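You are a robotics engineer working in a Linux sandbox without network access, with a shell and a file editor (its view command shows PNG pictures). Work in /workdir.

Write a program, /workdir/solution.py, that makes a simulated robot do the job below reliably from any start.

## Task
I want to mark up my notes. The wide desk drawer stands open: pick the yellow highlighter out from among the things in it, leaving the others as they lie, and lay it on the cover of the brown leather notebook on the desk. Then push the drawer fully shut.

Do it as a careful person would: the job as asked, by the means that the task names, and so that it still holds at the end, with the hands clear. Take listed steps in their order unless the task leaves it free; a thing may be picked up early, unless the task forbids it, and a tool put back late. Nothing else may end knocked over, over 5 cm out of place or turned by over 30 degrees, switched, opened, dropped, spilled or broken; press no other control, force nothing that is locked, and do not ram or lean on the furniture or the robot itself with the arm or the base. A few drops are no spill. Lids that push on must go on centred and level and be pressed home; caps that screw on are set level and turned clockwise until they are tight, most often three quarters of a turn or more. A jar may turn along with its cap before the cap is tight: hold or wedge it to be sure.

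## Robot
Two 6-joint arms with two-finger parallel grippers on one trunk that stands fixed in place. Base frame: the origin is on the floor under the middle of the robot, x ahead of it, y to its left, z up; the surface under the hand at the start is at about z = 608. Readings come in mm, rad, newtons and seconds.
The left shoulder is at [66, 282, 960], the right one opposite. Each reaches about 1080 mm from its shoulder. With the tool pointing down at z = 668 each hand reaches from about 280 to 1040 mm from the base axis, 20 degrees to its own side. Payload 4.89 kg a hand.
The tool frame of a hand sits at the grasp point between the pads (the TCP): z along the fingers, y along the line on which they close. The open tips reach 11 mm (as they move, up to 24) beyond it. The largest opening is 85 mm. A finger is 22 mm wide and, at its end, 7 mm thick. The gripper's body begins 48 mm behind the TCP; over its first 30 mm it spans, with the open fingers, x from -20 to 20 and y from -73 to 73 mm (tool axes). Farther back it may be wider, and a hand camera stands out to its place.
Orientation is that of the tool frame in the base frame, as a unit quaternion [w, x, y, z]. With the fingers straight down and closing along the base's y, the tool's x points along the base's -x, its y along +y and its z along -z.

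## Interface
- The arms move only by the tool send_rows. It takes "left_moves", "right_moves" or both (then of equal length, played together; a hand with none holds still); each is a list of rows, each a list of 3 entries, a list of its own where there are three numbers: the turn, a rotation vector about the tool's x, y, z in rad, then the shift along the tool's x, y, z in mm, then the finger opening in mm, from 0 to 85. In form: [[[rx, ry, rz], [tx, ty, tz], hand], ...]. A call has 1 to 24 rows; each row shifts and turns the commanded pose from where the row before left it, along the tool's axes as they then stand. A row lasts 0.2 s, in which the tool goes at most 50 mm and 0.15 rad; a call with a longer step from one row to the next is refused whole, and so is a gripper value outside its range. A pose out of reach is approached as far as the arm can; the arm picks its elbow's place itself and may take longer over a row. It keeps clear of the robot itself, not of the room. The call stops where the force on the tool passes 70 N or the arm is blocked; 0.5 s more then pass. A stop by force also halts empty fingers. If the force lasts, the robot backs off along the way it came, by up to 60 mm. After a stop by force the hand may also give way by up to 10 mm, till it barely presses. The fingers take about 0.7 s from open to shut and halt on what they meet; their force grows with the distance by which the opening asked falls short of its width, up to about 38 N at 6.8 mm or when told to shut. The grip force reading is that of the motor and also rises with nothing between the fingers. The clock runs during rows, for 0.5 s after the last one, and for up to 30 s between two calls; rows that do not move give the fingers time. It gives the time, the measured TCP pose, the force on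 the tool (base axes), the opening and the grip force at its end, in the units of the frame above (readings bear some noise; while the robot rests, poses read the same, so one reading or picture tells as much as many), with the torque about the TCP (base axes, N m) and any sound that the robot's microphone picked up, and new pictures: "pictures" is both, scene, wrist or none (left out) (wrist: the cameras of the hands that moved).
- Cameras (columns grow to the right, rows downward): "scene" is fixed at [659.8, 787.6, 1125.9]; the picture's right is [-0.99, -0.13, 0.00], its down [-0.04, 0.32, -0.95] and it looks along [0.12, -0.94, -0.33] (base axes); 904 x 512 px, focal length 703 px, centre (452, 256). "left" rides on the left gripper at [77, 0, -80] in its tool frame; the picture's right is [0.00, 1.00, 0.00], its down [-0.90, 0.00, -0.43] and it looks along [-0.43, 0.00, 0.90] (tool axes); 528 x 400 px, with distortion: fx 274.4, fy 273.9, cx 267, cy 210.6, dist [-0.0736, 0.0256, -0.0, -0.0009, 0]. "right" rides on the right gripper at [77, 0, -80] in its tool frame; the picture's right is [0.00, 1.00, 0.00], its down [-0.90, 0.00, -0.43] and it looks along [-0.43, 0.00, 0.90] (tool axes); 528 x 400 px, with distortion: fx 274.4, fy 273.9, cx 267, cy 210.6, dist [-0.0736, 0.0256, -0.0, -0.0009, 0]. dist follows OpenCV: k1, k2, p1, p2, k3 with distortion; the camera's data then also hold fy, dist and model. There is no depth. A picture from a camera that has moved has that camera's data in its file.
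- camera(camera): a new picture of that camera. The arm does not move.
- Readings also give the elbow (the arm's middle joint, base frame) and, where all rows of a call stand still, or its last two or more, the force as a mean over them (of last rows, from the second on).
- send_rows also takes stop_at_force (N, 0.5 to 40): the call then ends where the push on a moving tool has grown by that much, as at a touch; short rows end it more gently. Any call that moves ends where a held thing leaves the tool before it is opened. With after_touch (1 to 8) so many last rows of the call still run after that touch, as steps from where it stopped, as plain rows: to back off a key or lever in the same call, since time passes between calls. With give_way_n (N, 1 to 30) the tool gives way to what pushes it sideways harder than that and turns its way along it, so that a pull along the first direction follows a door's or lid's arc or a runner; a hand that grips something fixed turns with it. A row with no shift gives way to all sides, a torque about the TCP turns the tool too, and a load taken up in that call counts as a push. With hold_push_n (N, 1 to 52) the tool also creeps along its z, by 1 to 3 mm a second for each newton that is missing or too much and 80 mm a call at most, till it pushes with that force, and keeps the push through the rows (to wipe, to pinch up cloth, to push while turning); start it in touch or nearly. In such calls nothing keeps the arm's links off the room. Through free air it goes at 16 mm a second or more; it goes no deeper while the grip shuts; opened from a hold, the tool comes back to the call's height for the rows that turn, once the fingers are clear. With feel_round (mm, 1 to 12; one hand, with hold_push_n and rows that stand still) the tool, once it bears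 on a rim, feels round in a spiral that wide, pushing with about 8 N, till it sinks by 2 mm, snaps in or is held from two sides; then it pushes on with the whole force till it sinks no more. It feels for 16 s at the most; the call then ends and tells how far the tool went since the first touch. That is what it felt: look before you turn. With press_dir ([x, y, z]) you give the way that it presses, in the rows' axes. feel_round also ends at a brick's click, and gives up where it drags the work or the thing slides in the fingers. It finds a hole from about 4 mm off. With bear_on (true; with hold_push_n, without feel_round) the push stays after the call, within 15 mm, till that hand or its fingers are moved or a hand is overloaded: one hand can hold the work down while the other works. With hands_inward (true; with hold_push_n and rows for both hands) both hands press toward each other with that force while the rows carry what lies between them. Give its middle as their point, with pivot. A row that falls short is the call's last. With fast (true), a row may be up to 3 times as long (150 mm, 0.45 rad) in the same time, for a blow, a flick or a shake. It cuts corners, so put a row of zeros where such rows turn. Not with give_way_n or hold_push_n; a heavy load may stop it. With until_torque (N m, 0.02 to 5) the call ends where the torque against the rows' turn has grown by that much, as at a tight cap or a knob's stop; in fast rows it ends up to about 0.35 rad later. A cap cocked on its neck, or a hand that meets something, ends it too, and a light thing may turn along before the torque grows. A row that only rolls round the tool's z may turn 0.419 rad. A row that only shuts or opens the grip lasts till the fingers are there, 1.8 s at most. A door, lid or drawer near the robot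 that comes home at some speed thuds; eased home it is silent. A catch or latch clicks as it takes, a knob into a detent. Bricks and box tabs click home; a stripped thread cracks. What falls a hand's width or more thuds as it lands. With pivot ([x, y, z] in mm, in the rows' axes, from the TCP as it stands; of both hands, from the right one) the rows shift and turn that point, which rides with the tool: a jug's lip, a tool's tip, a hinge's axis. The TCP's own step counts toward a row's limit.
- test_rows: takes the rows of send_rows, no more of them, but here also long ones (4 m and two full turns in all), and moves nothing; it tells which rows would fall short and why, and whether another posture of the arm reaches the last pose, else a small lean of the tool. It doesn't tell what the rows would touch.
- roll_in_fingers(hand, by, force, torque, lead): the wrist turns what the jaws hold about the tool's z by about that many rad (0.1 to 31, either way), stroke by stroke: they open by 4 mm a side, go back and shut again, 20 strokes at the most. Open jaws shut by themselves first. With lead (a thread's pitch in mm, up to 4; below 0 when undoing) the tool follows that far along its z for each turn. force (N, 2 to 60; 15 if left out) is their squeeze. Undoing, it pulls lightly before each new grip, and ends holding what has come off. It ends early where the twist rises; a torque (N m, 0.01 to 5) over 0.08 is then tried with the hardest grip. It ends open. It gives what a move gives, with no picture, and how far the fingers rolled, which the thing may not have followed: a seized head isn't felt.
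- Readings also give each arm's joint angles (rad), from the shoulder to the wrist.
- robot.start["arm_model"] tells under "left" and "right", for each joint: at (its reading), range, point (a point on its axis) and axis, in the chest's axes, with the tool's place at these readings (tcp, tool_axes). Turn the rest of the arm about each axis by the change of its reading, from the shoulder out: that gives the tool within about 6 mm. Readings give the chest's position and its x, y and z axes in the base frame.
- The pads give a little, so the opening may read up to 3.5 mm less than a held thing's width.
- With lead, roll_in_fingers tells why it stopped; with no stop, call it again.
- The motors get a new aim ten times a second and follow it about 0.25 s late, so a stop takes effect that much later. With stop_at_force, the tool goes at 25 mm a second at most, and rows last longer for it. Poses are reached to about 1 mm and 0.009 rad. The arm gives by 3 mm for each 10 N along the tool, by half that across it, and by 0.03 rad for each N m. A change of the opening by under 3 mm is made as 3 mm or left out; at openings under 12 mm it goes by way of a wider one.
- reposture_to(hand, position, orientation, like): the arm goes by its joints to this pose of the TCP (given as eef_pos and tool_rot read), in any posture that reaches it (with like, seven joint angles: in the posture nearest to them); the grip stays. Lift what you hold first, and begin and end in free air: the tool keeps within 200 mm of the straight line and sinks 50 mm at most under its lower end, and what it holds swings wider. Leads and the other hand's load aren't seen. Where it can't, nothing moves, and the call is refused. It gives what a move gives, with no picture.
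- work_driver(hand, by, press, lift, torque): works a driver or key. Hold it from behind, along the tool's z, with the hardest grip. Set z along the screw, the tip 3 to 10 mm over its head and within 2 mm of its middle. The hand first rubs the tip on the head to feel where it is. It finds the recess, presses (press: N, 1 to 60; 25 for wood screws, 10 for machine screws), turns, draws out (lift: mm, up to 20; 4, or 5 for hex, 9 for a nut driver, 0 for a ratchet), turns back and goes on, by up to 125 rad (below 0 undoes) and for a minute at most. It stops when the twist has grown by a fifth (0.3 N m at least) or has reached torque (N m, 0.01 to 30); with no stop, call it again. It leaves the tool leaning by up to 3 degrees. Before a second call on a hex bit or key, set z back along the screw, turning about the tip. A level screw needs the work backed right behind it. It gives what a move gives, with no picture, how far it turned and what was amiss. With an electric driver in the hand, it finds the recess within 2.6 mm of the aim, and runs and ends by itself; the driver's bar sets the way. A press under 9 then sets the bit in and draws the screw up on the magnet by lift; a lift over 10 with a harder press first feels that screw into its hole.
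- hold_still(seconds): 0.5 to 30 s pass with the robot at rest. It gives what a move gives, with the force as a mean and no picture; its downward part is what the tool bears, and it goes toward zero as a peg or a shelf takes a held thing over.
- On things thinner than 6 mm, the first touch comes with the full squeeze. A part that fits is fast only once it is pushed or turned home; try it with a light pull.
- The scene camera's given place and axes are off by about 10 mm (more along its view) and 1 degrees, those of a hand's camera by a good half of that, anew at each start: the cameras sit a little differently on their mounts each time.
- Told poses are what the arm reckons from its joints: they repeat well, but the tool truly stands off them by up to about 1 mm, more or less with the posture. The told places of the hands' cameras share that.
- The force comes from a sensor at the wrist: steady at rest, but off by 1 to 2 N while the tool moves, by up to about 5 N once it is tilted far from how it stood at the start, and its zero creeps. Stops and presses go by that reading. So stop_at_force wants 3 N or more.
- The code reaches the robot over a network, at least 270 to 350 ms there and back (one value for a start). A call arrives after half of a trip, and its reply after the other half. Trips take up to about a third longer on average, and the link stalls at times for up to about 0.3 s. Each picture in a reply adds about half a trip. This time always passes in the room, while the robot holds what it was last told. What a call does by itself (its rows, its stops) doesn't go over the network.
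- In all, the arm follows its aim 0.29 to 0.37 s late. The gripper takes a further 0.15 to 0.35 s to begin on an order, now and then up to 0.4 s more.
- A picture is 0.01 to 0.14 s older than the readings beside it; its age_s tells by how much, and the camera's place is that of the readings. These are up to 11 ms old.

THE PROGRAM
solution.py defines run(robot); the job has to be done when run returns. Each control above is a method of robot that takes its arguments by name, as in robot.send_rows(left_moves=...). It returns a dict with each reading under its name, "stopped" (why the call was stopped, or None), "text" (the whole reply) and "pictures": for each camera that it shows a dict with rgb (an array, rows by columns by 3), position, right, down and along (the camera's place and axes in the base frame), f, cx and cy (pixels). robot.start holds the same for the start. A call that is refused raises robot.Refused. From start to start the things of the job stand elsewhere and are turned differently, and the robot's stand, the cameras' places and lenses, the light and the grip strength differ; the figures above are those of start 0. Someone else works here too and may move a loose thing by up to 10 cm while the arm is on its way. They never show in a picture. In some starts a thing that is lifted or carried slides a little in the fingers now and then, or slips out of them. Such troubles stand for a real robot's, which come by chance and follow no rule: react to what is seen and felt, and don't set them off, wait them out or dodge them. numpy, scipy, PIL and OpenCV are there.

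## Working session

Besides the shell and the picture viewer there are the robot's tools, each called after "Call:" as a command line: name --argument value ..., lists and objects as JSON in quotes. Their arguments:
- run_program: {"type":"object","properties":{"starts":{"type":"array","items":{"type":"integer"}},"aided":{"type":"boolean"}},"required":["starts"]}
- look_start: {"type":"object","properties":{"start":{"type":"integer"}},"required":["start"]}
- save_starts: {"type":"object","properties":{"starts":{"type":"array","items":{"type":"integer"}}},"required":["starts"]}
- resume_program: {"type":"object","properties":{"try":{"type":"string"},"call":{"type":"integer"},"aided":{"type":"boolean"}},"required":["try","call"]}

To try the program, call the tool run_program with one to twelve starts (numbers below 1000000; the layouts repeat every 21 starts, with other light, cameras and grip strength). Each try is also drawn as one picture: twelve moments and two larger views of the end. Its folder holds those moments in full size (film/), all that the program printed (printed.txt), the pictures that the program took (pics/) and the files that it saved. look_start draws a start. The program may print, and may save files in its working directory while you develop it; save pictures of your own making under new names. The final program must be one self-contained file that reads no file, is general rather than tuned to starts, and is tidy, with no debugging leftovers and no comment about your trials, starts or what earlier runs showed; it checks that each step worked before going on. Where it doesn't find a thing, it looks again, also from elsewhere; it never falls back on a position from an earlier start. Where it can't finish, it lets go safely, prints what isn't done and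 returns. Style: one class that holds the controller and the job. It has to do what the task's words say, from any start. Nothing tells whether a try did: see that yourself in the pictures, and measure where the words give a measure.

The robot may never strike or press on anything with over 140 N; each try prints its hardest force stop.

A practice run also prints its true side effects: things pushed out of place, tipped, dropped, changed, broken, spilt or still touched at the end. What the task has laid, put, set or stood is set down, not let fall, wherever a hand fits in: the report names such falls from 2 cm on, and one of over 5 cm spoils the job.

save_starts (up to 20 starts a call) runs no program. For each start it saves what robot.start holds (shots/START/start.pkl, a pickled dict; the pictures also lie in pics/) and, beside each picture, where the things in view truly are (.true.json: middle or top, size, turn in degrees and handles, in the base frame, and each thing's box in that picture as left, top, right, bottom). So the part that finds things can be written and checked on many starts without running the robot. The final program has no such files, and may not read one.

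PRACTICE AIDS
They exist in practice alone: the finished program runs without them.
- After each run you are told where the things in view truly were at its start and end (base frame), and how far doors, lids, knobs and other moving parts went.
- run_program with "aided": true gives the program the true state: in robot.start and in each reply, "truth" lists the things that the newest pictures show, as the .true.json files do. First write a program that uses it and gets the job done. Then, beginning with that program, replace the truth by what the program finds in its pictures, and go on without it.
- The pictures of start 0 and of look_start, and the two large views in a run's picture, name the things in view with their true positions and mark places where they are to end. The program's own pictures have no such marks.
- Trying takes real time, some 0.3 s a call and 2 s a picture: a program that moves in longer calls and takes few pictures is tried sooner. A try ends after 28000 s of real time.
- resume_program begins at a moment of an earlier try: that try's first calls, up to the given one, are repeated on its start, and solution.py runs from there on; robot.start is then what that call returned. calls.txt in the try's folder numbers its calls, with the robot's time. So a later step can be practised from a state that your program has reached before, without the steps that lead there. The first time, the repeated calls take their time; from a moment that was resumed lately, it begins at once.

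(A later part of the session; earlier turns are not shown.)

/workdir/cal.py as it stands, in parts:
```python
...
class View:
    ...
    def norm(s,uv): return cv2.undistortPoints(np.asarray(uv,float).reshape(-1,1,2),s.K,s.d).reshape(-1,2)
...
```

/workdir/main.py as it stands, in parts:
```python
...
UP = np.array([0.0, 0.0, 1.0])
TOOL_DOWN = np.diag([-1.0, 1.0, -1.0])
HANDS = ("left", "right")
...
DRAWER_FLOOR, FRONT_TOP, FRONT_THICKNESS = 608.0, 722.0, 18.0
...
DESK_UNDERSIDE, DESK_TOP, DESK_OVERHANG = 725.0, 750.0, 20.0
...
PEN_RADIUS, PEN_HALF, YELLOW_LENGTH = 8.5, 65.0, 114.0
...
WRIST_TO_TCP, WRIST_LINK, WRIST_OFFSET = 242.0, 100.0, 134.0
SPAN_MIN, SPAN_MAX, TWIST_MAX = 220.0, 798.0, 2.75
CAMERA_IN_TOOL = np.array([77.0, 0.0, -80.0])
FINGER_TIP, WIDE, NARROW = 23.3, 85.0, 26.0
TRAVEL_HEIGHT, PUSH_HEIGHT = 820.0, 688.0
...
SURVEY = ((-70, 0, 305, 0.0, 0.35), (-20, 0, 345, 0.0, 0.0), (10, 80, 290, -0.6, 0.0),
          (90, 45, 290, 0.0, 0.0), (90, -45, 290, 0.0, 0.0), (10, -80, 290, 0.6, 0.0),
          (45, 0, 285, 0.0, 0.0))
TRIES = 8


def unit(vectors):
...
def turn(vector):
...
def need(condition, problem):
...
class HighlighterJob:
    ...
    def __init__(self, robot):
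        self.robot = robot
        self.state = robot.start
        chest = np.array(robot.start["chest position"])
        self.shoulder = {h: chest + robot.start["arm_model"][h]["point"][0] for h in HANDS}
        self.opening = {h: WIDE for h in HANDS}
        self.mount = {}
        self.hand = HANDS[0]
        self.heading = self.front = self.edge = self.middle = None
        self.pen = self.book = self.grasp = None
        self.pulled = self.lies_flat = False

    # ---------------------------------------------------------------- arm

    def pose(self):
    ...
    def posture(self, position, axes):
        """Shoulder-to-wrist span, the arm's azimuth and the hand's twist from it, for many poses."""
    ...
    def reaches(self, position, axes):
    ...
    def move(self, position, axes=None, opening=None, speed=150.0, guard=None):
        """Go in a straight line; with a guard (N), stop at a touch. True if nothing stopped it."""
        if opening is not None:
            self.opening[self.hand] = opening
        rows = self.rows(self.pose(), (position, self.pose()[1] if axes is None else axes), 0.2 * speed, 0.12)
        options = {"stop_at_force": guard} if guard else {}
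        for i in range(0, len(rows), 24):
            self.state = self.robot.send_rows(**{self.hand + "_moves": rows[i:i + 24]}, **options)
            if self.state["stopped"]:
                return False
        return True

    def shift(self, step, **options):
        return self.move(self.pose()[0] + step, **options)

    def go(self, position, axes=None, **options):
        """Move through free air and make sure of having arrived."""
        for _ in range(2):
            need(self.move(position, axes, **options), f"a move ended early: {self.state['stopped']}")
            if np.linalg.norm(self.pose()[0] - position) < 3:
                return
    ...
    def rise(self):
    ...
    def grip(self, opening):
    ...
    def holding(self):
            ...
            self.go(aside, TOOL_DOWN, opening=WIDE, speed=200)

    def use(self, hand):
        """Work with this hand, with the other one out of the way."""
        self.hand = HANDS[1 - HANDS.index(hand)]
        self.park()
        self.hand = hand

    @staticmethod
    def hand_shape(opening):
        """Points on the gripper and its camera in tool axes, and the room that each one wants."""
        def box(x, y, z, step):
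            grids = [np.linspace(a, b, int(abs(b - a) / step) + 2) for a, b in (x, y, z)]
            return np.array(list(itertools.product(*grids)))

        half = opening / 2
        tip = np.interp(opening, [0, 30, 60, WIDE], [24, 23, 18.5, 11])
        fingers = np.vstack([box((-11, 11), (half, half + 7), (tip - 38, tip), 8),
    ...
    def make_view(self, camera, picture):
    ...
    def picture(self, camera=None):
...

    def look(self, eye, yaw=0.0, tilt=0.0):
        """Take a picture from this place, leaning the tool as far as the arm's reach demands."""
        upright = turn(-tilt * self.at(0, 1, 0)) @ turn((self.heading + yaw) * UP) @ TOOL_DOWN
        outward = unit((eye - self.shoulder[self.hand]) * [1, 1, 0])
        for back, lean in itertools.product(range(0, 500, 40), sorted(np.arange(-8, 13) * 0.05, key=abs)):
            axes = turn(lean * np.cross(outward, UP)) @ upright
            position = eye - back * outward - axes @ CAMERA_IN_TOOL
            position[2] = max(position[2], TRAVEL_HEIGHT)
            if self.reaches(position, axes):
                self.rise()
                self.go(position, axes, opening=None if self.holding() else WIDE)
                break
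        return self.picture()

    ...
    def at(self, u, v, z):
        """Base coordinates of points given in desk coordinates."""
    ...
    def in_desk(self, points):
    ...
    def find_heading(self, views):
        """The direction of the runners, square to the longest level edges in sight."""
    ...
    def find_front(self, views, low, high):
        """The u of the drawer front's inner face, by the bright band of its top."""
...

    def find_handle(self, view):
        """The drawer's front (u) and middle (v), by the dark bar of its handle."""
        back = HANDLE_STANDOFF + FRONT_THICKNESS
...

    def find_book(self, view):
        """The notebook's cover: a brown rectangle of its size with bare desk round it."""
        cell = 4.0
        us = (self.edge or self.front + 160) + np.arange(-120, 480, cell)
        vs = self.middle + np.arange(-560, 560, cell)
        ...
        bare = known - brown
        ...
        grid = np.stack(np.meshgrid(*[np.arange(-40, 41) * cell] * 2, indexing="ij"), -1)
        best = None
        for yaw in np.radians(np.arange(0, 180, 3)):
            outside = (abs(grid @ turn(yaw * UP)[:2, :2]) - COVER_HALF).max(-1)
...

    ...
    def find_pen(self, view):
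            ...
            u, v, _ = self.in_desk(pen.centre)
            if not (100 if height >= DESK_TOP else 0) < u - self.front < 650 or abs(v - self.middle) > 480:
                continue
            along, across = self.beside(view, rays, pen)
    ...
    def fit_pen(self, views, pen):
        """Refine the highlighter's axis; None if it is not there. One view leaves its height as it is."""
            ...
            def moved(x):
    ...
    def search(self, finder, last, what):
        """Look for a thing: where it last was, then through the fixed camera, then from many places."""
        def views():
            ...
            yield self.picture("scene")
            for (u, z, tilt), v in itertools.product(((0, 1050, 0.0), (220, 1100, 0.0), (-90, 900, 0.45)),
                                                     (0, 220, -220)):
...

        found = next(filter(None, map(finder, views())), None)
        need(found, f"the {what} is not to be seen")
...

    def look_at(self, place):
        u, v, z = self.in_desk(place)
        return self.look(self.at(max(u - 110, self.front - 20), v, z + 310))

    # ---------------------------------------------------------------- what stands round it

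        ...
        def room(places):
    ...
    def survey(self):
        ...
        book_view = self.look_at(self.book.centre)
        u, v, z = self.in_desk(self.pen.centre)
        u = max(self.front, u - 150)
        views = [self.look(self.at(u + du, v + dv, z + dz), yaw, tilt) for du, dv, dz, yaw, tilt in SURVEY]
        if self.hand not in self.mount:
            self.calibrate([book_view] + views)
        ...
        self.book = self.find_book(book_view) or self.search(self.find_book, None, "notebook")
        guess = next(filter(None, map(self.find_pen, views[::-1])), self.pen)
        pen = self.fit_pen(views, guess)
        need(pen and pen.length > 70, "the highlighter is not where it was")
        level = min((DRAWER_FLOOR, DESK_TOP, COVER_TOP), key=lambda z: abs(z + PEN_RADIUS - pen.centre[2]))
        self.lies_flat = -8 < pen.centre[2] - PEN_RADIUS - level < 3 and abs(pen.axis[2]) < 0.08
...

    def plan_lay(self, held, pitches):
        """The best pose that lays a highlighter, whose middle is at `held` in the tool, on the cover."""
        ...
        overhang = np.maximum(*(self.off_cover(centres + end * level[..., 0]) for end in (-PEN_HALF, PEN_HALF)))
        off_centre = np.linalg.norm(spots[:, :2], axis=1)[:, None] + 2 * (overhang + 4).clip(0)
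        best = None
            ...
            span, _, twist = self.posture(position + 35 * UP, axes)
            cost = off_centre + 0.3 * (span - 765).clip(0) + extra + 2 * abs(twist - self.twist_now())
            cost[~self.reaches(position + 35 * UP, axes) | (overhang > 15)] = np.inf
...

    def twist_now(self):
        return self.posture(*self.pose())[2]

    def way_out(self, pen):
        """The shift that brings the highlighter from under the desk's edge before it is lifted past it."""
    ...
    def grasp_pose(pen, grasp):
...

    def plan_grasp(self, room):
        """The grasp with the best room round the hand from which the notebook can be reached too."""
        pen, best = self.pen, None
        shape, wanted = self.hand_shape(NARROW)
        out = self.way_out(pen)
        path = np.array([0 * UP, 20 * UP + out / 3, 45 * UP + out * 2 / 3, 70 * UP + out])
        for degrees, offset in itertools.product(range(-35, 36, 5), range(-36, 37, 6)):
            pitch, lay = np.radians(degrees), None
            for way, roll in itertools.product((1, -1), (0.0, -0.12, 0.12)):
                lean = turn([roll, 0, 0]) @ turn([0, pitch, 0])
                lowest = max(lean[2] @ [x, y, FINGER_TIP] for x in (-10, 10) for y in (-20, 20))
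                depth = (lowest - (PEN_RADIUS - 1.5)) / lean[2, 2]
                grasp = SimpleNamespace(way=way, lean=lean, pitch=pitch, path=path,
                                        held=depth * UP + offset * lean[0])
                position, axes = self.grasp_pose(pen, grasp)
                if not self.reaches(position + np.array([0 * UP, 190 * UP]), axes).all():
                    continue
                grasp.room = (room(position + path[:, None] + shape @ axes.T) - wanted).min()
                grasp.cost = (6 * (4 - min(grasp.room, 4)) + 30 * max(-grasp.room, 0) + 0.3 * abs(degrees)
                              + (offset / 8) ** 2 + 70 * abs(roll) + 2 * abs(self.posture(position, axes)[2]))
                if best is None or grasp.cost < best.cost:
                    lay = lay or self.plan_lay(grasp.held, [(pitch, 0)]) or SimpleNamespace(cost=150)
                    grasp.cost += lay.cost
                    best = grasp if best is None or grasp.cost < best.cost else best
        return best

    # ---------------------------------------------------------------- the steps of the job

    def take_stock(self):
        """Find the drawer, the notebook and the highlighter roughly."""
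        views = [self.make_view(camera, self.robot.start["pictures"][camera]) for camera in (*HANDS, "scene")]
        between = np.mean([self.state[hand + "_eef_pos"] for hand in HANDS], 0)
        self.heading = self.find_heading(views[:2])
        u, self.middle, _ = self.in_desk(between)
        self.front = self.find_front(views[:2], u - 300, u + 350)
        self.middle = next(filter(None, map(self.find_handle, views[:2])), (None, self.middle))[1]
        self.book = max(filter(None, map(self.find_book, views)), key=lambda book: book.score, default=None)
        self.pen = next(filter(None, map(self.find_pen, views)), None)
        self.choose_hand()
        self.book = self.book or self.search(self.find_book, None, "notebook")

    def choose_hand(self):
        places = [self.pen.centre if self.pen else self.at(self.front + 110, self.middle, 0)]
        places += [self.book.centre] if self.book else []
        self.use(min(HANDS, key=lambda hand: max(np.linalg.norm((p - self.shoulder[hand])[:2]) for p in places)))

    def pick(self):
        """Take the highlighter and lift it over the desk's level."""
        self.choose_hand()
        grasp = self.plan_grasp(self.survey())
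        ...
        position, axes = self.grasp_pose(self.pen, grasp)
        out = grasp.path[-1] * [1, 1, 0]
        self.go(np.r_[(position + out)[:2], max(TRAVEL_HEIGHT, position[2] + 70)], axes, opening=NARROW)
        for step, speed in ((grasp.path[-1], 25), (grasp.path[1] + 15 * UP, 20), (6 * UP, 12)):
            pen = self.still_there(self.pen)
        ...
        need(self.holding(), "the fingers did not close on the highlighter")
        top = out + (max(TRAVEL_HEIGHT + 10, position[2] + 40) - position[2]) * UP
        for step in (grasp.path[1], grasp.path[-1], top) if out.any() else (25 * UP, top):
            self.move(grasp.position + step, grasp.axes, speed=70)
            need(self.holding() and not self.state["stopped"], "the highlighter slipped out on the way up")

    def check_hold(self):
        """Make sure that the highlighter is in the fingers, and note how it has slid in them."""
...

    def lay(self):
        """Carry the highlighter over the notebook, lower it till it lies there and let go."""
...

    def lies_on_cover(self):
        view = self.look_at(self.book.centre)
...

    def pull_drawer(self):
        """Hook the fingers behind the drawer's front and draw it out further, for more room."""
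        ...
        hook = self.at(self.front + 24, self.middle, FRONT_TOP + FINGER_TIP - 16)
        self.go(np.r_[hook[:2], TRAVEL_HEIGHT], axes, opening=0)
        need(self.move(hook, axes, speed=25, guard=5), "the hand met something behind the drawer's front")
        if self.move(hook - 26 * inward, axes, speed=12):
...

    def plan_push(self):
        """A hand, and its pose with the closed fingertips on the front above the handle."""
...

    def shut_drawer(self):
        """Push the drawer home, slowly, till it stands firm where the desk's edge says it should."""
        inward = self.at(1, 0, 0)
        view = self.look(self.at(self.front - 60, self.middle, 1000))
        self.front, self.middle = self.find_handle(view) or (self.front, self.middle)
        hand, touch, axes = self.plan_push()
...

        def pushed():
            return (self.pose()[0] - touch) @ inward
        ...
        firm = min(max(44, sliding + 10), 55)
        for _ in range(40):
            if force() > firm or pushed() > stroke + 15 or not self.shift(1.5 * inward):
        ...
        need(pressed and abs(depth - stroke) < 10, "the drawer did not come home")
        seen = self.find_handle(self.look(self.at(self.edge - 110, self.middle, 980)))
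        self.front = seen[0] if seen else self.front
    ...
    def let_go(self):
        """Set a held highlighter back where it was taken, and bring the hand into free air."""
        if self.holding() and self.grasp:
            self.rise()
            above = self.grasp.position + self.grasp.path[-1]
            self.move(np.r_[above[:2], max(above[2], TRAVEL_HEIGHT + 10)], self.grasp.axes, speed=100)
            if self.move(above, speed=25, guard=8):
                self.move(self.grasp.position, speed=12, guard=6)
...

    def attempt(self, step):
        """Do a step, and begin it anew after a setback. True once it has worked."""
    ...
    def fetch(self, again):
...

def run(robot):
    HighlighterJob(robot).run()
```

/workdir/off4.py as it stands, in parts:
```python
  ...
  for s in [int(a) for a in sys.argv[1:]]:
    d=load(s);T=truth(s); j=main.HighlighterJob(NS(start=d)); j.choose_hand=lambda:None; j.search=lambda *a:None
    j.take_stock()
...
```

```bash
cd /workdir && cp main.py main_v1.py && python3 - <<'EOF'
s=open('main.py').read()
def between(a,b,new):
    global s
    i=s.index(a); j=s.index(b,i); s=s[:i]+new+s[j:]
def rep(a,b):
    global s
    assert s.count(a)==1,(s.count(a),a); s=s.replace(a,b)

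rep("SPAN_MIN, SPAN_MAX, TWIST_MAX = 220.0, 798.0, 2.75","SPAN_MIN, SPAN_MAX, TWIST_MAX, PITCH_MAX = 220.0, 798.0, 2.75, 0.68")
rep("TRIES = 8\n","OVERVIEWS = ((600, 100, 1150), (550, -400, 1150), (550, 400, 1150), (750, -100, 1100))\nTRIES = 8\n")
rep("        self.pulled = self.lies_flat = False\n","        self.pulled = self.lies_flat = False\n        self.setbacks = 0\n")

rep('''            if self.state["stopped"]:
                return False
        return True

    def shift(''','''            if self.state["stopped"]:
                return False
        need("out of reach" not in self.state["text"] or np.linalg.norm(self.pose()[0] - position) < 12,
             "a place was out of the arm's reach")
        return True

    def can_follow(self, *poses):
        """Ask the robot whether the hand could go through these poses from where it is."""
        rows = [row for start, goal in zip((self.pose(), *poses), poses) for row in self.rows(start, goal, 200, 0.6)]
        return "fall short" not in self.robot.test_rows(**{self.hand + "_moves": rows[:24]})["text"]

    def shift(''')

between("    def look(self","    @staticmethod\n    def project",'''    def look(self, target, eye, yaw=0.0, tilt=0.0):
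        """Take a picture from an offset to the target, swung round it as far as the arm's reach demands."""
        self.rise()
        upright = turn(-tilt * self.at(0, 1, 0)) @ turn((self.heading + yaw) * UP) @ TOOL_DOWN
        outward = unit((target - self.shoulder[self.hand]) * [1, 1, 0])
        for back, lean in itertools.product(range(0, 500, 80), sorted(np.arange(-10, 12) * 0.05, key=abs)):
            swing = turn(lean * np.cross(outward, UP))
            axes = swing @ upright
            position = target + swing @ self.at(*eye) - back * outward - axes @ CAMERA_IN_TOOL
            position[2] = max(position[2], TRAVEL_HEIGHT)
            if self.reaches(position, axes) and self.can_follow((position, axes)):
                self.go(position, axes, opening=None if self.holding() else WIDE)
                break
        return self.picture()

    def look_at(self, place):
        u, _, z = self.in_desk(place)
        return self.look(place, (-130 if z > DESK_UNDERSIDE else max(-130, self.front - 20 - u), 0, 310))

''')
between("    def look_at(self, place):\n        u, v, z","    # ---------------------------------------------------------------- what stands","")

rep('''            if not (100 if height >= DESK_TOP else 0) < u - self.front < 650 or abs(v - self.middle) > 480:
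''','''            nearest = self.front if height < DESK_TOP else self.rough_edge() - 60
            if not nearest < u < self.rough_edge() + 480 or abs(v - self.middle) > 480:
''')
rep("us = (self.edge or self.front + 160) + np.arange(-120, 480, cell)","us = self.rough_edge() + np.arange(-120, 480, cell)")
rep('''    def find_handle(self, view):''','''    def rough_edge(self):
        """The desk's edge or, until that is measured, the nearest that it can be."""
        return self.edge or self.front + 160

    def find_handle(self, view):''')
between("            for (u, z, tilt), v in itertools.product","        found = next(filter",'''            places = ((self.front + 120, (-120, 0, 400), 0.0), (self.rough_edge() + 200, (-140, 0, 450), 0.0),
                      (self.rough_edge(), (-290, 0, 250), 0.45))
            for (u, eye, tilt), v in itertools.product(places, (0, 220, -220)):
                yield self.look(self.at(u, self.middle + v, 650), eye, tilt=tilt)

''')

between("        u, v, z = self.in_desk(self.pen.centre)\n        u = max","        if self.hand not in self.mount",'''        u, _, z = self.in_desk(self.pen.centre)
        back = -150 if z > DESK_UNDERSIDE else max(-150, self.front - u)
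        views = [self.look(self.pen.centre, (back + du, dv, dz), yaw, tilt) for du, dv, dz, yaw, tilt in SURVEY]
''')
between("        guess = next(filter(None, map(self.find_pen, views[::-1]))","        level = min(",'''        guesses = filter(None, itertools.chain(map(self.find_pen, views[::-1]), [self.pen]))
        pen = next(filter(None, (self.fit_pen(views, guess) for guess in guesses)), None)
        need(pen and pen.length > 70, "the highlighter is not where it was")
''')

rep("def plan_lay(self, held, pitches):","def plan_lay(self, held, pitches, start):")
rep("        best = None\n        for pitch, extra in pitches:","        best, first_twist = None, self.posture(*start)[2]\n        for pitch, extra in pitches:")
rep("extra + 2 * abs(twist - self.twist_now())","extra + 3 * abs(twist - first_twist)")
between("    def twist_now(self):","    def way_out","")

between("    def plan_grasp(self","    # ---------------------------------------------------------------- the steps",'''    def plan_grasp(self, room):
        """The grasp with the best room round the hand from which the notebook can be reached too."""
        pen, grasps = self.pen, []
        shape, wanted = self.hand_shape(NARROW)
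        out = self.way_out(pen)
        path = np.array([0 * UP, 20 * UP + out / 3, 45 * UP + out * 2 / 3, 70 * UP + out])
        for pitch, roll, offset, way in itertools.product(np.radians(range(-35, 36, 5)), (0, -0.1, 0.1, -0.2, 0.2),
                                                          range(-36, 37, 6), (1, -1)):
            lean = turn([roll, 0, 0]) @ turn([0, pitch, 0])
            lowest = max(lean[2] @ [x, y, FINGER_TIP] for x in (-10, 10) for y in (-20, 20))
            depth = (lowest - (PEN_RADIUS - 1.5)) / lean[2, 2]
            grasp = SimpleNamespace(way=way, lean=lean, pitch=pitch, path=path, held=depth * UP + offset * lean[0])
            position, axes = self.grasp_pose(pen, grasp)
            if depth < FINGER_TIP and self.reaches(position + np.array([0 * UP, 190 * UP]), axes).all():
                gaps = room(position + path[:, None] + shape @ axes.T) - wanted
                grasp.room = gaps.min()
                grasp.cost = (6 * max(4 - grasp.room, 0) + 20 * max(-grasp.room, 0) - gaps.clip(max=0).sum()
                              + 17 * abs(pitch) + 70 * abs(roll) + (offset / 8) ** 2
                              + 2 * abs(self.posture(position, axes)[2]))
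                grasps.append(grasp)
        grasps = sorted(grasps, key=lambda grasp: grasp.cost)[:300]
        for grasp in grasps:
            lay = self.plan_lay(grasp.held, [(grasp.pitch, 0)], self.grasp_pose(pen, grasp))
            grasp.cost += lay.cost if lay else 150
        for grasp in sorted(grasps, key=lambda grasp: grasp.cost)[:40]:
            position, axes = self.grasp_pose(pen, grasp)
            if self.can_follow((self.over(position + out), axes), (position, axes)):
                return grasp
        return None

    @staticmethod
    def over(position):
        """The place over a position from which the hand can travel freely."""
        return np.r_[position[:2], max(TRAVEL_HEIGHT + 10, position[2] + 40)]

    def plan_push(self):
        """A hand, and its pose with the closed fingertips on the front above the handle."""
        stroke = self.at(self.edge + DESK_OVERHANG + FRONT_THICKNESS - self.front, 0, 0)
        back, first = self.at(-30, 0, 0), self.hand
        for self.hand, tilt, aside in itertools.product(sorted(HANDS, key=lambda hand: hand != first), (0.96, 1.13),
                                                        sorted(range(-300, 301, 60), key=abs)):
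            axes = turn(-tilt * self.at(0, 1, 0)) @ turn(self.heading * UP) @ TOOL_DOWN
            touch = self.at(self.front - FRONT_THICKNESS, self.middle + aside, PUSH_HEIGHT) - axes @ [-10, 0, 24]
            path = touch + np.array([back + 140 * UP, back, stroke - back / 2, stroke + 2 * back + 140 * UP])
            roomy = self.reaches(path, axes).all() and self.posture(path, axes)[0].min() > SPAN_MIN + 40
            if roomy and self.can_follow(*((place, axes) for place in path)):
                hand, self.hand = self.hand, first
                return hand, touch, axes
        self.hand = first
        raise RuntimeError("the drawer's front is out of reach")

''')
i=s.index("    def plan_push(self):",s.index("def pull_drawer")); j=s.index("    def shut_drawer"); s=s[:i]+s[j:]

between("    def take_stock(self):","    def choose_hand",'''    def take_stock(self):
        """Find the drawer, the notebook and the highlighter roughly; after a setback, from a new place."""
        if self.setbacks:
            place = np.array(OVERVIEWS[(self.setbacks - 1) % len(OVERVIEWS)], float)
            self.use(HANDS[int(place[1] < 0)])
            self.go(place, TOOL_DOWN)
            close, scene = [self.picture()], self.picture("scene")
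        else:
            place = np.mean([self.state[hand + "_eef_pos"] for hand in HANDS], 0)
            *close, scene = (self.make_view(name, self.robot.start["pictures"][name]) for name in (*HANDS, "scene"))
        self.heading = self.find_heading(close)
        u, self.middle, _ = self.in_desk(place)
        self.front = self.find_front(close, u - 300, u + 350)
        self.middle = next(filter(None, map(self.find_handle, close)), (None, self.middle))[1]
        books = filter(None, map(self.find_book, [*close, scene]))
        self.book = max(books, key=lambda book: book.score, default=None)
        self.pen = next(filter(None, map(self.find_pen, [*close, scene])), None)
        self.choose_hand()
        self.book = self.book or self.search(self.find_book, None, "notebook")

''')
rep("        self.go(np.r_[(position + out)[:2], max(TRAVEL_HEIGHT, position[2] + 70)], axes, opening=NARROW)\n",
    "        self.go(self.over(position + grasp.path[-1]), axes, opening=NARROW)\n")
rep("        top = out + (max(TRAVEL_HEIGHT + 10, position[2] + 40) - position[2]) * UP\n        for step in (grasp.path[1], grasp.path[-1], top) if out.any() else (25 * UP, top):\n            self.move(grasp.position + step, grasp.axes, speed=70)\n",
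    "        for place in (*(grasp.position + grasp.path[[1, -1]]), self.over(grasp.position + grasp.path[-1] * [1, 1, 0])):\n            self.move(place, grasp.axes, speed=70)\n")
rep("        out = grasp.path[-1] * [1, 1, 0]\n","")

between("    def lay(self):","    def lies_on_cover",'''    def hover(self):
        """Carry the highlighter to just over the notebook, following it if it has been moved."""
        self.check_hold()
        for _ in range(5):
            pitches = [(self.grasp.pitch + more, 150 * abs(more)) for more in np.arange(-4, 5) * 0.1]
            lay = self.plan_lay(self.grasp.held, [p for p in pitches if abs(p[0]) < PITCH_MAX], self.pose())
            need(lay, "the notebook is out of this hand's reach")
            self.go(lay.position + 38 * UP, lay.axes, speed=100)
            planned, held, view = self.book, self.grasp.held, self.check_hold()
            self.book = self.find_book(view) or self.search(self.find_book, None, "notebook")
            kept = max(np.linalg.norm(self.book.centre - planned.centre), np.linalg.norm(self.grasp.held - held)) < 14
            if kept and np.linalg.norm(self.pose()[0] - lay.position) < 50:
                return lay
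        raise RuntimeError("the notebook does not keep its place")

    def lay(self):
        """Lower the highlighter till it lies on the cover, and let go."""
        lay = self.hover()
        self.pen = SimpleNamespace(centre=lay.centre, axis=lay.axis)
        self.move(lay.position + 6 * UP, lay.axes, speed=25, guard=12)
        need(self.holding(), "the highlighter slipped out over the notebook")
        for guard in (5, 15):
            need(not self.move(lay.position - 8 * UP, lay.axes, speed=6, guard=guard), "the cover was not felt")
            need(self.holding(), "the highlighter slipped out over the notebook")
            if self.pose()[0][2] < lay.position[2] + 4:
                break
        need(self.pose()[0][2] < lay.position[2] + 15, "something is in the way on the notebook")
        self.grip(NARROW + 6)
        need(self.shift(35 * UP, speed=40), "the hand could not leave the highlighter")

''')
rep("        self.go(np.r_[hook[:2], TRAVEL_HEIGHT], axes, opening=0)\n","        self.go(self.over(hook), axes, opening=0)\n")
rep("        view = self.look(self.at(self.front - 60, self.middle, 1000))\n","        view = self.look(self.at(self.front, self.middle, FRONT_TOP), (-90, 0, 280))\n")
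rep("self.look(self.at(self.edge - 110, self.middle, 980))","self.look(self.at(self.edge, self.middle, FRONT_TOP), (-110, 0, 260))")
between("        def pushed():","        for _ in range(40):",'''        idle = self.state[self.hand + "_contact_force"]

        def pushed():
            return (self.pose()[0] - touch) @ inward

        def force():
            return inward @ np.subtract(idle, self.state[self.hand + "_contact_force"])

        if stroke > 40 and self.move(touch + 15 * inward, axes, speed=15):
            firm = np.clip(force() + 10, 45, 55)
            self.move(touch + (stroke - 6) * inward, axes, speed=25, guard=15)
        else:
            firm = 50
            self.move(touch + (stroke - 6) * inward, axes, speed=10, guard=15)
''')
rep('''            self.move(np.r_[above[:2], max(above[2], TRAVEL_HEIGHT + 10)], self.grasp.axes, speed=100)
''','''            self.move(self.over(above), self.grasp.axes, speed=100)
''')
between("    def attempt(self","def run(robot):",'''    def fetch(self):
        if self.edge is None:
            self.take_stock()
        if self.setbacks or self.pen is None:
            self.pen = self.search(self.find_pen, self.pen, "highlighter")
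        self.pick()
        self.lay()
        need(self.lies_on_cover(), "the highlighter did not stay on the cover")

    def confirm(self):
        if not self.lies_on_cover():
            self.fetch()

    def attempt(self, step):
        """Do a step, and begin it anew after a setback. True once it has worked."""
        troubles = (RuntimeError, ValueError, IndexError, cv2.error, self.robot.Refused)
        for self.setbacks in range(TRIES):
            try:
                step()
                return True
            except troubles as setback:
                print(f"Setback: {setback}.")
            try:
                self.let_go()
            except troubles as setback:
                print(f"Setback while letting go: {setback}.")
        return False

    def run(self):
        if not self.attempt(self.fetch):
            print("Not done: the highlighter is not on the notebook, and the drawer is still open.")
        elif not self.attempt(self.shut_drawer):
            print("Not done: the highlighter is on the notebook, but the drawer is not shut.")
        elif not self.attempt(self.confirm):
            print("Not done: the drawer is shut, but the highlighter is no longer on the notebook.")
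        else:
            print("Done: the highlighter lies on the notebook and the drawer is shut.")


''')
open('main.py','w').write(s)
EOF
python3 -c "import main" && sed -i 's/j.search=lambda \*a:None/j.search=lambda *a:None; j.can_follow=lambda *a:True/' off3.py off4.py && python3 off3.py 0 1 5 8 9 | cut -c1-220
cat > dbg.py <<'EOF'


import pickle
np.set_printoptions(precision=0, suppress=True, linewidth=220)
class Rec:
    def __init__(s, r): s.r=r; s.start=r.start; s.Refused=r.Refused; s.log=[('start',None,r.start)]
    def __getattr__(s, n):
        def f(**k):
            x=getattr(s.r,n)(**k); s.log.append((n,k,x))
            if x.get('stopped') and 'as much as was asked' not in x['stopped']: print('   #%d'%(len(s.log)-1), x['stopped'][:70])
            return x
        return f
class Dbg(HighlighterJob):
    def say(s,*a): print('#%d t%.0f'%(len(s.robot.log)-1,s.state['t']),s.hand[0],*a)
    def plan_grasp(s,room):
        g=super().plan_grasp(room); s.say('book',s.book.centre[:2],'pen',s.pen.centre,s.lies_flat,g and (g.way,g.lean[2].round(2).tolist()[:2],g.held,'room %.1f'%g.room)); return g
    def let_go(s):
        s.say('let_go'); super().let_go()
    def pull_drawer(s):
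        super().pull_drawer(); s.say('pulled front %.0f'%s.front)
def run(robot):
    r=Rec(robot)
    try: Dbg(r).run()
    finally: pickle.dump(r.log,open('log.pkl','wb'))
EOF
cat main.py dbg.py > solution.py
```

```text
0 left heading 0.00 front 0.3 edge -3.7 book [-3.8  1.6 10. ] 0.68 pen [ 5.6  1.9 -0.5] len 112 [-98.9 -15.1   0. ] t 10.3
    grasp (-1, 30, [-0.5, 0.1, 0.86], array([ 0. ,  0. , 23.3]), np.float64(3.0), 36, array([ 0.,  0., 70.])) t 1.7 [(0.43, 0.428), (0.37, 0.374), (-0.29, -0.29), (0.28, 0.283)]
1 right heading -45.00 front 1.4 edge -1.6 book [-1.5  0.3 10. ] 0.97 pen [ 6.1 -3.  -0.5] len 114 [-80.6  59.2   0. ] t 9.6
    grasp (1, 15, [-0.26, 0.0, 0.97], array([-11.6,   0. ,  15.6]), np.float64(4.6), 7, array([ 0.,  0., 70.])) t 1.7 [(-0.47, 0.471), (-0.4, 0.396), (-1.07, 1.066), (-0.4, 0.396)]
5 left heading 0.20 front -1.3 edge -3.3 book [-3.5 -1.4 10. ] 0.94 pen [ 7.2 -0.2  0.5] len 111 [-100.    -1.7   -0. ] t 9.1
    grasp (1, -25, [0.42, 0.0, 0.91], array([ 0. ,  0. , 20.2]), np.float64(11.8), 9, array([-44. ,  -0.2,  70. ])) t 1.7 [(0.49, 0.492), (0.42, 0.419), (-0.23, -0.234), (0.32, 0.318)]
8 left heading 0.00 front -0.2 edge -2.2 book [-3.2  0.  10. ] 0.96 pen [4.4 0.5 0.5] len 113 [-99.9  -3.3  -0. ] t 10.1
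    grasp (1, 20, [-0.34, -0.1, 0.93], array([ 5.6,  0. , 23.6]), np.float64(5.0), 20, array([ 0.,  0., 70.])) t 1.7 [(0.42, 0.422), (0.36, 0.36), (-0.31, -0.309), (0.26, 0.26)]
9 left heading 0.00 front -2.0 edge -4.0 book [ 2.   0.6 10. ] 0.72 pen [-2.   0.   0.5] len 120 [-99.9  -4.1   0. ] t 10.2
    grasp (1, -25, [0.42, 0.0, 0.91], array([ 0. ,  0. , 20.2]), np.float64(6.8), 19, array([-36.,  -0.,  70.])) t 1.5 [(0.43, 0.429), (0.38, 0.377), (-0.28, -0.284), (0.28, 0.281)]
```

```bash
cd /workdir && python3 - <<'EOF'
s=open('main.py').read()
def between(a,b,new):
    global s
    i=s.index(a); j=s.index(b,i); s=s[:i]+new+s[j:]
def rep(a,b):
    global s
    assert s.count(a)==1,(s.count(a),a); s=s.replace(a,b)
rep("off_centre = np.linalg.norm(spots[:, :2], axis=1)[:, None] + 2 * (overhang + 4).clip(0)","off_centre = 0.5 * np.linalg.norm(spots[:, :2], axis=1)[:, None] + 2 * (overhang + 6).clip(0)")
rep("if depth < FINGER_TIP and","if depth < FINGER_TIP - 0.5 and")
rep("+ 17 * abs(pitch) + 70 * abs(roll) + (offset / 8) ** 2","+ 10 * abs(pitch) + 40 * abs(roll) + 2 * depth + (offset / 8) ** 2")
rep("        self.pen = SimpleNamespace(centre=lay.centre, axis=lay.axis)\n","")
rep("        self.grip(NARROW + 6)\n","        self.grip(NARROW + 6)\n        self.pen, self.grasp = SimpleNamespace(centre=lay.centre, axis=lay.axis), None\n")
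rep('''        """Set a held highlighter back where it was taken, and bring the hand into free air."""
        if self.holding() and self.grasp:
''','''        """Set a held highlighter back, or note where a lost one fell, and bring the hand into free air."""
        if self.grasp and not self.holding():
            u, v, _ = self.in_desk(self.pose()[0])
            self.pen.centre = self.at(u, v, DESK_TOP if u > self.edge else DRAWER_FLOOR)
        elif self.grasp:
''')
open('main.py','w').write(s)
EOF
cat main.py dbg.py > solution.py
```

```text
(no output)
```

Call:
run_program --starts '[3,5,7,8,9,10]'

```text
start 3: the program ran to its end; ended at 211 s after 117 calls; force stops 0; side effects: none; picture: runs/008_start3/film.png
truly, at the start (base frame, mm): highlighter middle [532.0, 601.0, 616.0], turned -47.0 degrees; leather notebook middle [746.0, 602.0, 758.0], turned 61.0 degrees; wide desk drawer middle [587.0, 475.0, 636.0], slid to 260.0 (shut 0.0, open 340.0); wide desk drawer key middle [792.0, 65.0, 685.0], turned to -0.0 degrees (shut 0.0, open 90.0); hole punch lever middle [458.0, 532.0, 666.0], turned to -0.0 degrees (shut 0.0, open 16.0); notebook cover middle [747.0, 603.0, 767.0], turned to -0.0 degrees (shut 0.0, open 170.0); stapler arm middle [390.0, 644.0, 649.0], turned to -0.0 degrees (shut 0.0, open 9.0); hole punch middle [466.0, 538.0, 627.0], turned -57.0 degrees; glue stick middle [683.0, 284.0, 620.0], turned -30.0 degrees; stapler middle [389.0, 644.0, 624.0], turned 36.0 degrees; pen middle [580.0, 651.0, 613.0], turned -31.0 degrees; marker pen middle [589.0, 444.0, 616.0], turned 131.0 degrees; marker cap middle [625.0, 476.0, 616.0], turned 131.0 degrees
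truly, at the end (base frame, mm): highlighter middle [740.0, 606.0, 777.0], turned -50.0 degrees; leather notebook middle [746.0, 602.0, 758.0], turned 61.0 degrees; wide desk drawer middle [771.0, 659.0, 636.0], slid to -0.0 (shut 0.0, open 340.0); notebook cover middle [747.0, 603.0, 767.0], turned to -0.0 degrees (shut 0.0, open 170.0); memory stick middle [1066.0, 553.0, 754.0], turned 25.0 degrees; laptop lid middle [801.0, 925.0, 765.0], turned to -0.0 degrees (shut 0.0, open 110.0); laptop middle [801.0, 925.0, 756.0], turned -42.0 degrees
truly, parts that move: wide desk drawer slides from 0 (shut) to 340 (open) mm: 260 at the start, -0 to 334.2 on the way, -0 at the end; wide desk drawer key turns from 0 (shut) to 90 (open) degrees: -0 at the start, -0 to -0 on the way, -0 at the end; hole punch lever turns from 0 (shut) to 16 (open) degrees: -0 at the start, -0 to -0 on the way, -0 at the end; notebook cover turns from 0 (shut) to 170 (open) degrees: -0 at the start, -0 to -0 on the way, -0 at the end; stapler arm turns from 0 (shut) to 9 (open) degrees: -0 at the start, -0 to -0 on the way, -0 at the end; laptop lid turns from 0 (shut) to 110 (open) degrees: -0 at the start, -0 to -0 on the way, -0 at the end
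#27 t31 l book [743. 603.] pen [534. 598. 616.] True (1, [-0.17, -0.2], array([18.,  0., 25.]), 'room -5.0')
#33 t63 l pulled front 534
#58 t87 l book [743. 603.] pen [482. 546. 616.] True (1, [0.0, 0.0], array([18.,  0., 16.]), 'room 2.6')
Done: the highlighter lies on the notebook and the drawer is shut.

start 5: the program ran to its end; ended at 143 s after 83 calls; force stops 0; side effects: none; picture: runs/008_start5/film.png
truly, at the start (base frame, mm): highlighter middle [784.0, -2.0, 616.0], turned 1.0 degrees; leather notebook middle [938.0, 24.0, 758.0], turned -70.0 degrees; wide desk drawer middle [751.0, -30.0, 636.0], slid to 260.0 (shut 0.0, open 340.0); wide desk drawer key middle [605.0, -464.0, 685.0], turned to -0.0 degrees (shut 0.0, open 90.0); stapler arm middle [731.0, 230.0, 649.0], turned to -0.0 degrees (shut 0.0, open 9.0); hole punch lever middle [700.0, 102.0, 666.0], turned to -0.0 degrees (shut 0.0, open 16.0); glue stick middle [683.0, -233.0, 620.0], turned -75.0 degrees; index card middle [740.0, -330.0, 609.0], turned -118.0 degrees; stapler middle [730.0, 230.0, 624.0], turned -9.0 degrees; marker pen middle [730.0, -167.0, 616.0], turned 93.0 degrees; hole punch middle [710.0, 100.0, 627.0], turned -102.0 degrees; calculator middle [730.0, 370.0, 618.0], turned -83.0 degrees; marker cap middle [779.0, -165.0, 616.0], turned 93.0 degrees; pencil middle [740.0, -110.0, 612.0], turned 8.0 degrees
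truly, at the end (base frame, mm): highlighter middle [921.0, 24.0, 777.0], turned 0.0 degrees; leather notebook middle [938.0, 24.0, 758.0], turned -70.0 degrees; wide desk drawer middle [1011.0, -30.0, 636.0], slid to -0.0 (shut 0.0, open 340.0); notebook cover middle [938.0, 22.0, 767.0], turned to -0.0 degrees (shut 0.0, open 170.0); laptop lid middle [1221.0, 137.0, 765.0], turned to -0.0 degrees (shut 0.0, open 110.0); laptop middle [1221.0, 137.0, 756.0], turned -87.0 degrees
truly, parts that move: wide desk drawer slides from 0 (shut) to 340 (open) mm: 260 at the start, -0 to 260 on the way, -0 at the end; wide desk drawer key turns from 0 (shut) to 90 (open) degrees: -0 at the start, -0 to -0 on the way, -0 at the end; stapler arm turns from 0 (shut) to 9 (open) degrees: -0 at the start, -0 to -0 on the way, -0 at the end; hole punch lever turns from 0 (shut) to 16 (open) degrees: -0 at the start, -0 to -0 on the way, -0 at the end; notebook cover turns from 0 (shut) to 170 (open) degrees: -0 at the start, -0 to -0 on the way, -0 at the end; laptop lid turns from 0 (shut) to 110 (open) degrees: -0 at the start, -0 to -0 on the way, -0 at the end
#27 t28 l book [935.  23.] pen [791.  -3. 616.] True (1, [0.34, 0.0], array([-6.,  0., 22.]), 'room 12.1')
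Done: the highlighter lies on the notebook and the drawer is shut.

start 7: the program ran to its end; ended at 259 s after 150 calls; force stops 0; side effects: none; picture: runs/008_start7/film.png
truly, at the start (base frame, mm): highlighter middle [780.0, 0.0, 617.0], turned 9.0 degrees; leather notebook middle [981.0, 177.0, 758.0], turned 160.0 degrees; wide desk drawer middle [801.0, -30.0, 636.0], slid to 260.0 (shut 0.0, open 340.0); hole punch lever middle [750.0, 102.0, 666.0], turned to -0.0 degrees (shut 0.0, open 16.0); stapler arm middle [781.0, 230.0, 649.0], turned to -0.0 degrees (shut 0.0, open 9.0); wide desk drawer key middle [655.0, -464.0, 685.0], turned to -0.0 degrees (shut 0.0, open 90.0); glue stick middle [733.0, -233.0, 620.0], turned -75.0 degrees; hole punch middle [760.0, 100.0, 627.0], turned -102.0 degrees; marker pen middle [780.0, -167.0, 616.0], turned 93.0 degrees; stapler middle [780.0, 230.0, 624.0], turned -9.0 degrees; index card middle [790.0, -330.0, 609.0], turned -118.0 degrees; marker cap middle [829.0, -165.0, 616.0], turned 93.0 degrees; pencil middle [790.0, -110.0, 612.0], turned 8.0 degrees
truly, at the end (base frame, mm): highlighter middle [970.0, 179.0, 777.0], turned 0.0 degrees; leather notebook middle [981.0, 177.0, 758.0], turned 160.0 degrees; wide desk drawer middle [1061.0, -30.0, 636.0], slid to -0.0 (shut 0.0, open 340.0); notebook cover middle [979.0, 178.0, 767.0], turned to -0.0 degrees (shut 0.0, open 170.0); laptop lid middle [1271.0, 137.0, 765.0], turned to -0.0 degrees (shut 0.0, open 110.0); laptop middle [1271.0, 137.0, 756.0], turned -87.0 degrees
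truly, parts that move: wide desk drawer slides from 0 (shut) to 340 (open) mm: 260 at the start, -0 to 332.2 on the way, -0 at the end; hole punch lever turns from 0 (shut) to 16 (open) degrees: -0 at the start, -0 to -0 on the way, -0 at the end; stapler arm turns from 0 (shut) to 9 (open) degrees: -0 at the start, -0 to -0 on the way, -0 at the end; wide desk drawer key turns from 0 (shut) to 90 (open) degrees: -0 at the start, -0 to -0 on the way, -0 at the end; notebook cover turns from 0 (shut) to 170 (open) degrees: -0 at the start, -0 to -0 on the way, -0 at the end; laptop lid turns from 0 (shut) to 110 (open) degrees: -0 at the start, -0 to -0 on the way, -0 at the end
#27 t29 l book [980. 179.] pen [786.   2. 616.] True (1, [-0.26, 0.0], array([-6.,  0., 17.]), 'room 3.9')
Setback: the highlighter has moved.
#34 t55 l let_go
#63 t84 l book [980. 179.] pen [884. -16. 616.] True (1, [0.57, 0.0], array([-15.,   0.,  32.]), 'room -0.1')
#69 t115 l pulled front 586
#94 t139 l book [976. 179.] pen [812. -16. 616.] True (1, [0.26, 0.0], array([-17.,   0.,  23.]), 'room 4.5')
Done: the highlighter lies on the notebook and the drawer is shut.

start 8: the program ran to its end; ended at 149 s after 82 calls; force stops 0; side effects: none; picture: runs/008_start8/film.png
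truly, at the start (base frame, mm): highlighter middle [688.0, 48.0, 616.0], turned 2.0 degrees; leather notebook middle [943.0, 80.0, 758.0], turned 108.0 degrees; wide desk drawer middle [751.0, 20.0, 636.0], slid to 260.0 (shut 0.0, open 340.0); stapler arm middle [731.0, 280.0, 649.0], turned to -0.0 degrees (shut 0.0, open 9.0); wide desk drawer key middle [605.0, -414.0, 685.0], turned to -0.0 degrees (shut 0.0, open 90.0); hole punch lever middle [700.0, 152.0, 666.0], turned to -0.0 degrees (shut 0.0, open 16.0); stapler middle [730.0, 280.0, 624.0], turned -9.0 degrees; calculator middle [730.0, 420.0, 618.0], turned -83.0 degrees; hole punch middle [710.0, 150.0, 627.0], turned -102.0 degrees; glue stick middle [683.0, -183.0, 620.0], turned -75.0 degrees; index card middle [740.0, -280.0, 609.0], turned -118.0 degrees
truly, at the end (base frame, mm): highlighter middle [943.0, 76.0, 777.0], turned 110.0 degrees; leather notebook middle [943.0, 80.0, 758.0], turned 108.0 degrees; wide desk drawer middle [1011.0, 20.0, 636.0], slid to 0.0 (shut 0.0, open 340.0); notebook cover middle [943.0, 82.0, 767.0], turned to -0.0 degrees (shut 0.0, open 170.0); laptop lid middle [1221.0, 187.0, 765.0], turned to -0.0 degrees (shut 0.0, open 110.0); laptop middle [1221.0, 187.0, 756.0], turned -87.0 degrees
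truly, parts that move: wide desk drawer slides from 0 (shut) to 340 (open) mm: 260 at the start, -0 to 260 on the way, 0 at the end; stapler arm turns from 0 (shut) to 9 (open) degrees: -0 at the start, -0 to -0 on the way, -0 at the end; wide desk drawer key turns from 0 (shut) to 90 (open) degrees: -0 at the start, -0 to -0 on the way, -0 at the end; hole punch lever turns from 0 (shut) to 16 (open) degrees: -0 at the start, -0 to -0 on the way, -0 at the end; notebook cover turns from 0 (shut) to 170 (open) degrees: -0 at the start, -0 to -0 on the way, -0 at the end; laptop lid turns from 0 (shut) to 110 (open) degrees: -0 at the start, -0 to -0 on the way, -0 at the end
#27 t30 l book [940.  81.] pen [693.  49. 616.] True (1, [-0.42, -0.1], array([11.,  0., 27.]), 'room 4.4')
Done: the highlighter lies on the notebook and the drawer is shut.

start 9: the program ran to its end; ended at 534 s after 319 calls; force stops 0; side effects: none; picture: runs/008_start9/film.png
truly, at the start (base frame, mm): highlighter middle [883.0, -3.0, 616.0], turned -178.0 degrees; leather notebook middle [1040.0, 193.0, 758.0], turned -49.0 degrees; wide desk drawer middle [851.0, -30.0, 636.0], slid to 260.0 (shut 0.0, open 340.0); wide desk drawer key middle [705.0, -464.0, 685.0], turned to -0.0 degrees (shut 0.0, open 90.0); stapler arm middle [831.0, 230.0, 649.0], turned to -0.0 degrees (shut 0.0, open 9.0); glue stick middle [783.0, -233.0, 620.0], turned -75.0 degrees; calculator middle [830.0, 370.0, 618.0], turned -83.0 degrees; hole punch lever middle [800.0, 102.0, 666.0], turned to -0.0 degrees (shut 0.0, open 16.0); stapler middle [830.0, 230.0, 624.0], turned -9.0 degrees; marker pen middle [830.0, -167.0, 616.0], turned 93.0 degrees
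truly, at the end (base frame, mm): highlighter middle [883.0, -3.0, 617.0], turned -178.0 degrees; leather notebook middle [1046.0, 275.0, 758.0], turned -49.0 degrees; wide desk drawer middle [851.0, -30.0, 636.0], slid to 260.0 (shut 0.0, open 340.0); hole punch lever middle [800.0, 102.0, 666.0], turned to -0.0 degrees (shut 0.0, open 16.0); marker cap middle [879.0, -56.0, 616.0], turned 86.0 degrees; marker pen middle [830.0, -53.0, 616.0], turned 86.0 degrees; hole punch middle [810.0, 100.0, 627.0], turned -102.0 degrees; pencil middle [840.0, -110.0, 612.0], turned 8.0 degrees; pen middle [970.0, 100.0, 613.0], turned -76.0 degrees; marker cap middle [879.0, -165.0, 617.0], turned 93.0 degrees; marker pen middle [830.0, -167.0, 617.0], turned 93.0 degrees; pencil middle [1000.0, -120.0, 612.0], turned -65.0 degrees; pen middle [1020.0, 80.0, 613.0], turned -95.0 degrees; stapler arm middle [831.0, 230.0, 649.0], turned to -0.0 degrees (shut 0.0, open 9.0); ruler middle [1090.0, -50.0, 609.0], turned -87.0 degrees; stapler middle [830.0, 230.0, 624.0], turned -9.0 degrees
truly, parts that move: wide desk drawer slides from 0 (shut) to 340 (open) mm: 260 at the start, 260 to 260 on the way, 260 at the end; wide desk drawer key turns from 0 (shut) to 90 (open) degrees: -0 at the start, -0 to -0 on the way, -0 at the end; stapler arm turns from 0 (shut) to 9 (open) degrees: -0 at the start, -0 to -0 on the way, -0 at the end; hole punch lever turns from 0 (shut) to 16 (open) degrees: -0 at the start, -0 to -0 on the way, -0 at the end; notebook cover turns from 0 (shut) to 170 (open) degrees: -0 at the start, -0 to -0 on the way, -0 at the end; laptop lid turns from 0 (shut) to 110 (open) degrees: -0 at the start, -0 to -0 on the way, -0 at the end
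#27 t32 l book [1040.  194.] pen [881.  -3. 616.] True (1, [0.42, 0.0], array([ 0.,  0., 20.]), 'room 6.4')
Setback: the highlighter has moved.
#38 t67 l let_go
#67 t99 l book [1040.  274.] pen [881.  -3. 616.] True (1, [0.42, 0.0], array([ 0.,  0., 20.]), 'room 4.4')
Setback: the highlighter has moved.
#78 t132 l let_go
#107 t164 l book [1040.  278.] pen [881.  -3. 616.] True (1, [0.42, 0.0], array([ 0.,  0., 20.]), 'room 4.4')
Setback: the highlighter has moved.
#118 t198 l let_go
#147 t231 l book [1044.  278.] pen [881.  -3. 616.] True (1, [0.42, 0.0], array([ 0.,  0., 20.]), 'room 6.4')
Setback: the highlighter has moved.
#158 t265 l let_go
#187 t299 l book [1040.  278.] pen [881.  -3. 616.] True (1, [0.42, 0.0], array([ 0.,  0., 20.]), 'room 4.4')
Setback: the highlighter has moved.
#198 t331 l let_go
#227 t364 l book [1044.  278.] pen [880.  -3. 616.] True (1, [0.42, 0.0], array([ 0.,  0., 20.]), 'room 4.4')
Setback: the highlighter has moved.
#238 t396 l let_go
#267 t429 l book [1040.  278.] pen [880.  -3. 616.] True (1, [0.42, 0.0], array([ 0.,  0., 20.]), 'room 4.4')
Setback: the highlighter has moved.
#278 t463 l let_go
#307 t496 l book [1040.  278.] pen [881.  -3. 616.] True (1, [0.42, 0.0], array([ 0.,  0., 20.]), 'room 4.5')
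Setback: the highlighter has moved.
#318 t530 l let_go
Not done: the highlighter is not on the notebook, and the drawer is still open.

start 10: the program ran to its end; ended at 162 s after 89 calls; force stops 0; side effects: none; picture: runs/008_start10/film.png
truly, at the start (base frame, mm): highlighter middle [730.0, -50.0, 617.0], turned 9.0 degrees; leather notebook middle [909.0, 50.0, 758.0], turned -12.0 degrees; wide desk drawer middle [751.0, -80.0, 636.0], slid to 260.0 (shut 0.0, open 340.0); stapler arm middle [731.0, 180.0, 649.0], turned to -0.0 degrees (shut 0.0, open 9.0); calculator middle [730.0, 320.0, 618.0], turned -83.0 degrees; stapler middle [730.0, 180.0, 624.0], turned -9.0 degrees; hole punch lever middle [700.0, 52.0, 666.0], turned to -0.0 degrees (shut 0.0, open 16.0); notebook cover middle [911.0, 50.0, 767.0], turned to -0.0 degrees (shut 0.0, open 170.0); wide desk drawer key middle [605.0, -514.0, 685.0], turned to -0.0 degrees (shut 0.0, open 90.0); hole punch middle [710.0, 50.0, 627.0], turned -102.0 degrees; tape dispenser middle [920.0, 290.0, 644.0], turned -70.0 degrees; glue stick middle [683.0, -283.0, 620.0], turned -75.0 degrees; index card middle [740.0, -380.0, 609.0], turned -118.0 degrees; marker pen middle [730.0, -217.0, 616.0], turned 93.0 degrees
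truly, at the end (base frame, mm): highlighter middle [882.0, 83.0, 777.0], turned 10.0 degrees; leather notebook middle [909.0, 50.0, 758.0], turned -12.0 degrees; wide desk drawer middle [1011.0, -80.0, 636.0], slid to -0.0 (shut 0.0, open 340.0); notebook cover middle [911.0, 50.0, 767.0], turned to -0.0 degrees (shut 0.0, open 170.0); laptop lid middle [1221.0, 87.0, 765.0], turned to -0.0 degrees (shut 0.0, open 110.0); laptop middle [1221.0, 87.0, 756.0], turned -87.0 degrees
truly, parts that move: wide desk drawer slides from 0 (shut) to 340 (open) mm: 260 at the start, -0 to 260 on the way, -0 at the end; stapler arm turns from 0 (shut) to 9 (open) degrees: -0 at the start, -0 to -0 on the way, -0 at the end; hole punch lever turns from 0 (shut) to 16 (open) degrees: -0 at the start, -0 to -0 on the way, -0 at the end; notebook cover turns from 0 (shut) to 170 (open) degrees: -0 at the start, -0 to -0 on the way, -0 at the end; wide desk drawer key turns from 0 (shut) to 90 (open) degrees: -0 at the start, -0 to -0 on the way, -0 at the end; laptop lid turns from 0 (shut) to 110 (open) degrees: -0 at the start, -0 to -0 on the way, -0 at the end
#27 t29 l book [908.  52.] pen [735. -49. 616.] True (-1, [-0.26, 0.1], array([ 6.,  0., 22.]), 'room 3.2')
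Done: the highlighter lies on the notebook and the drawer is shut.
```

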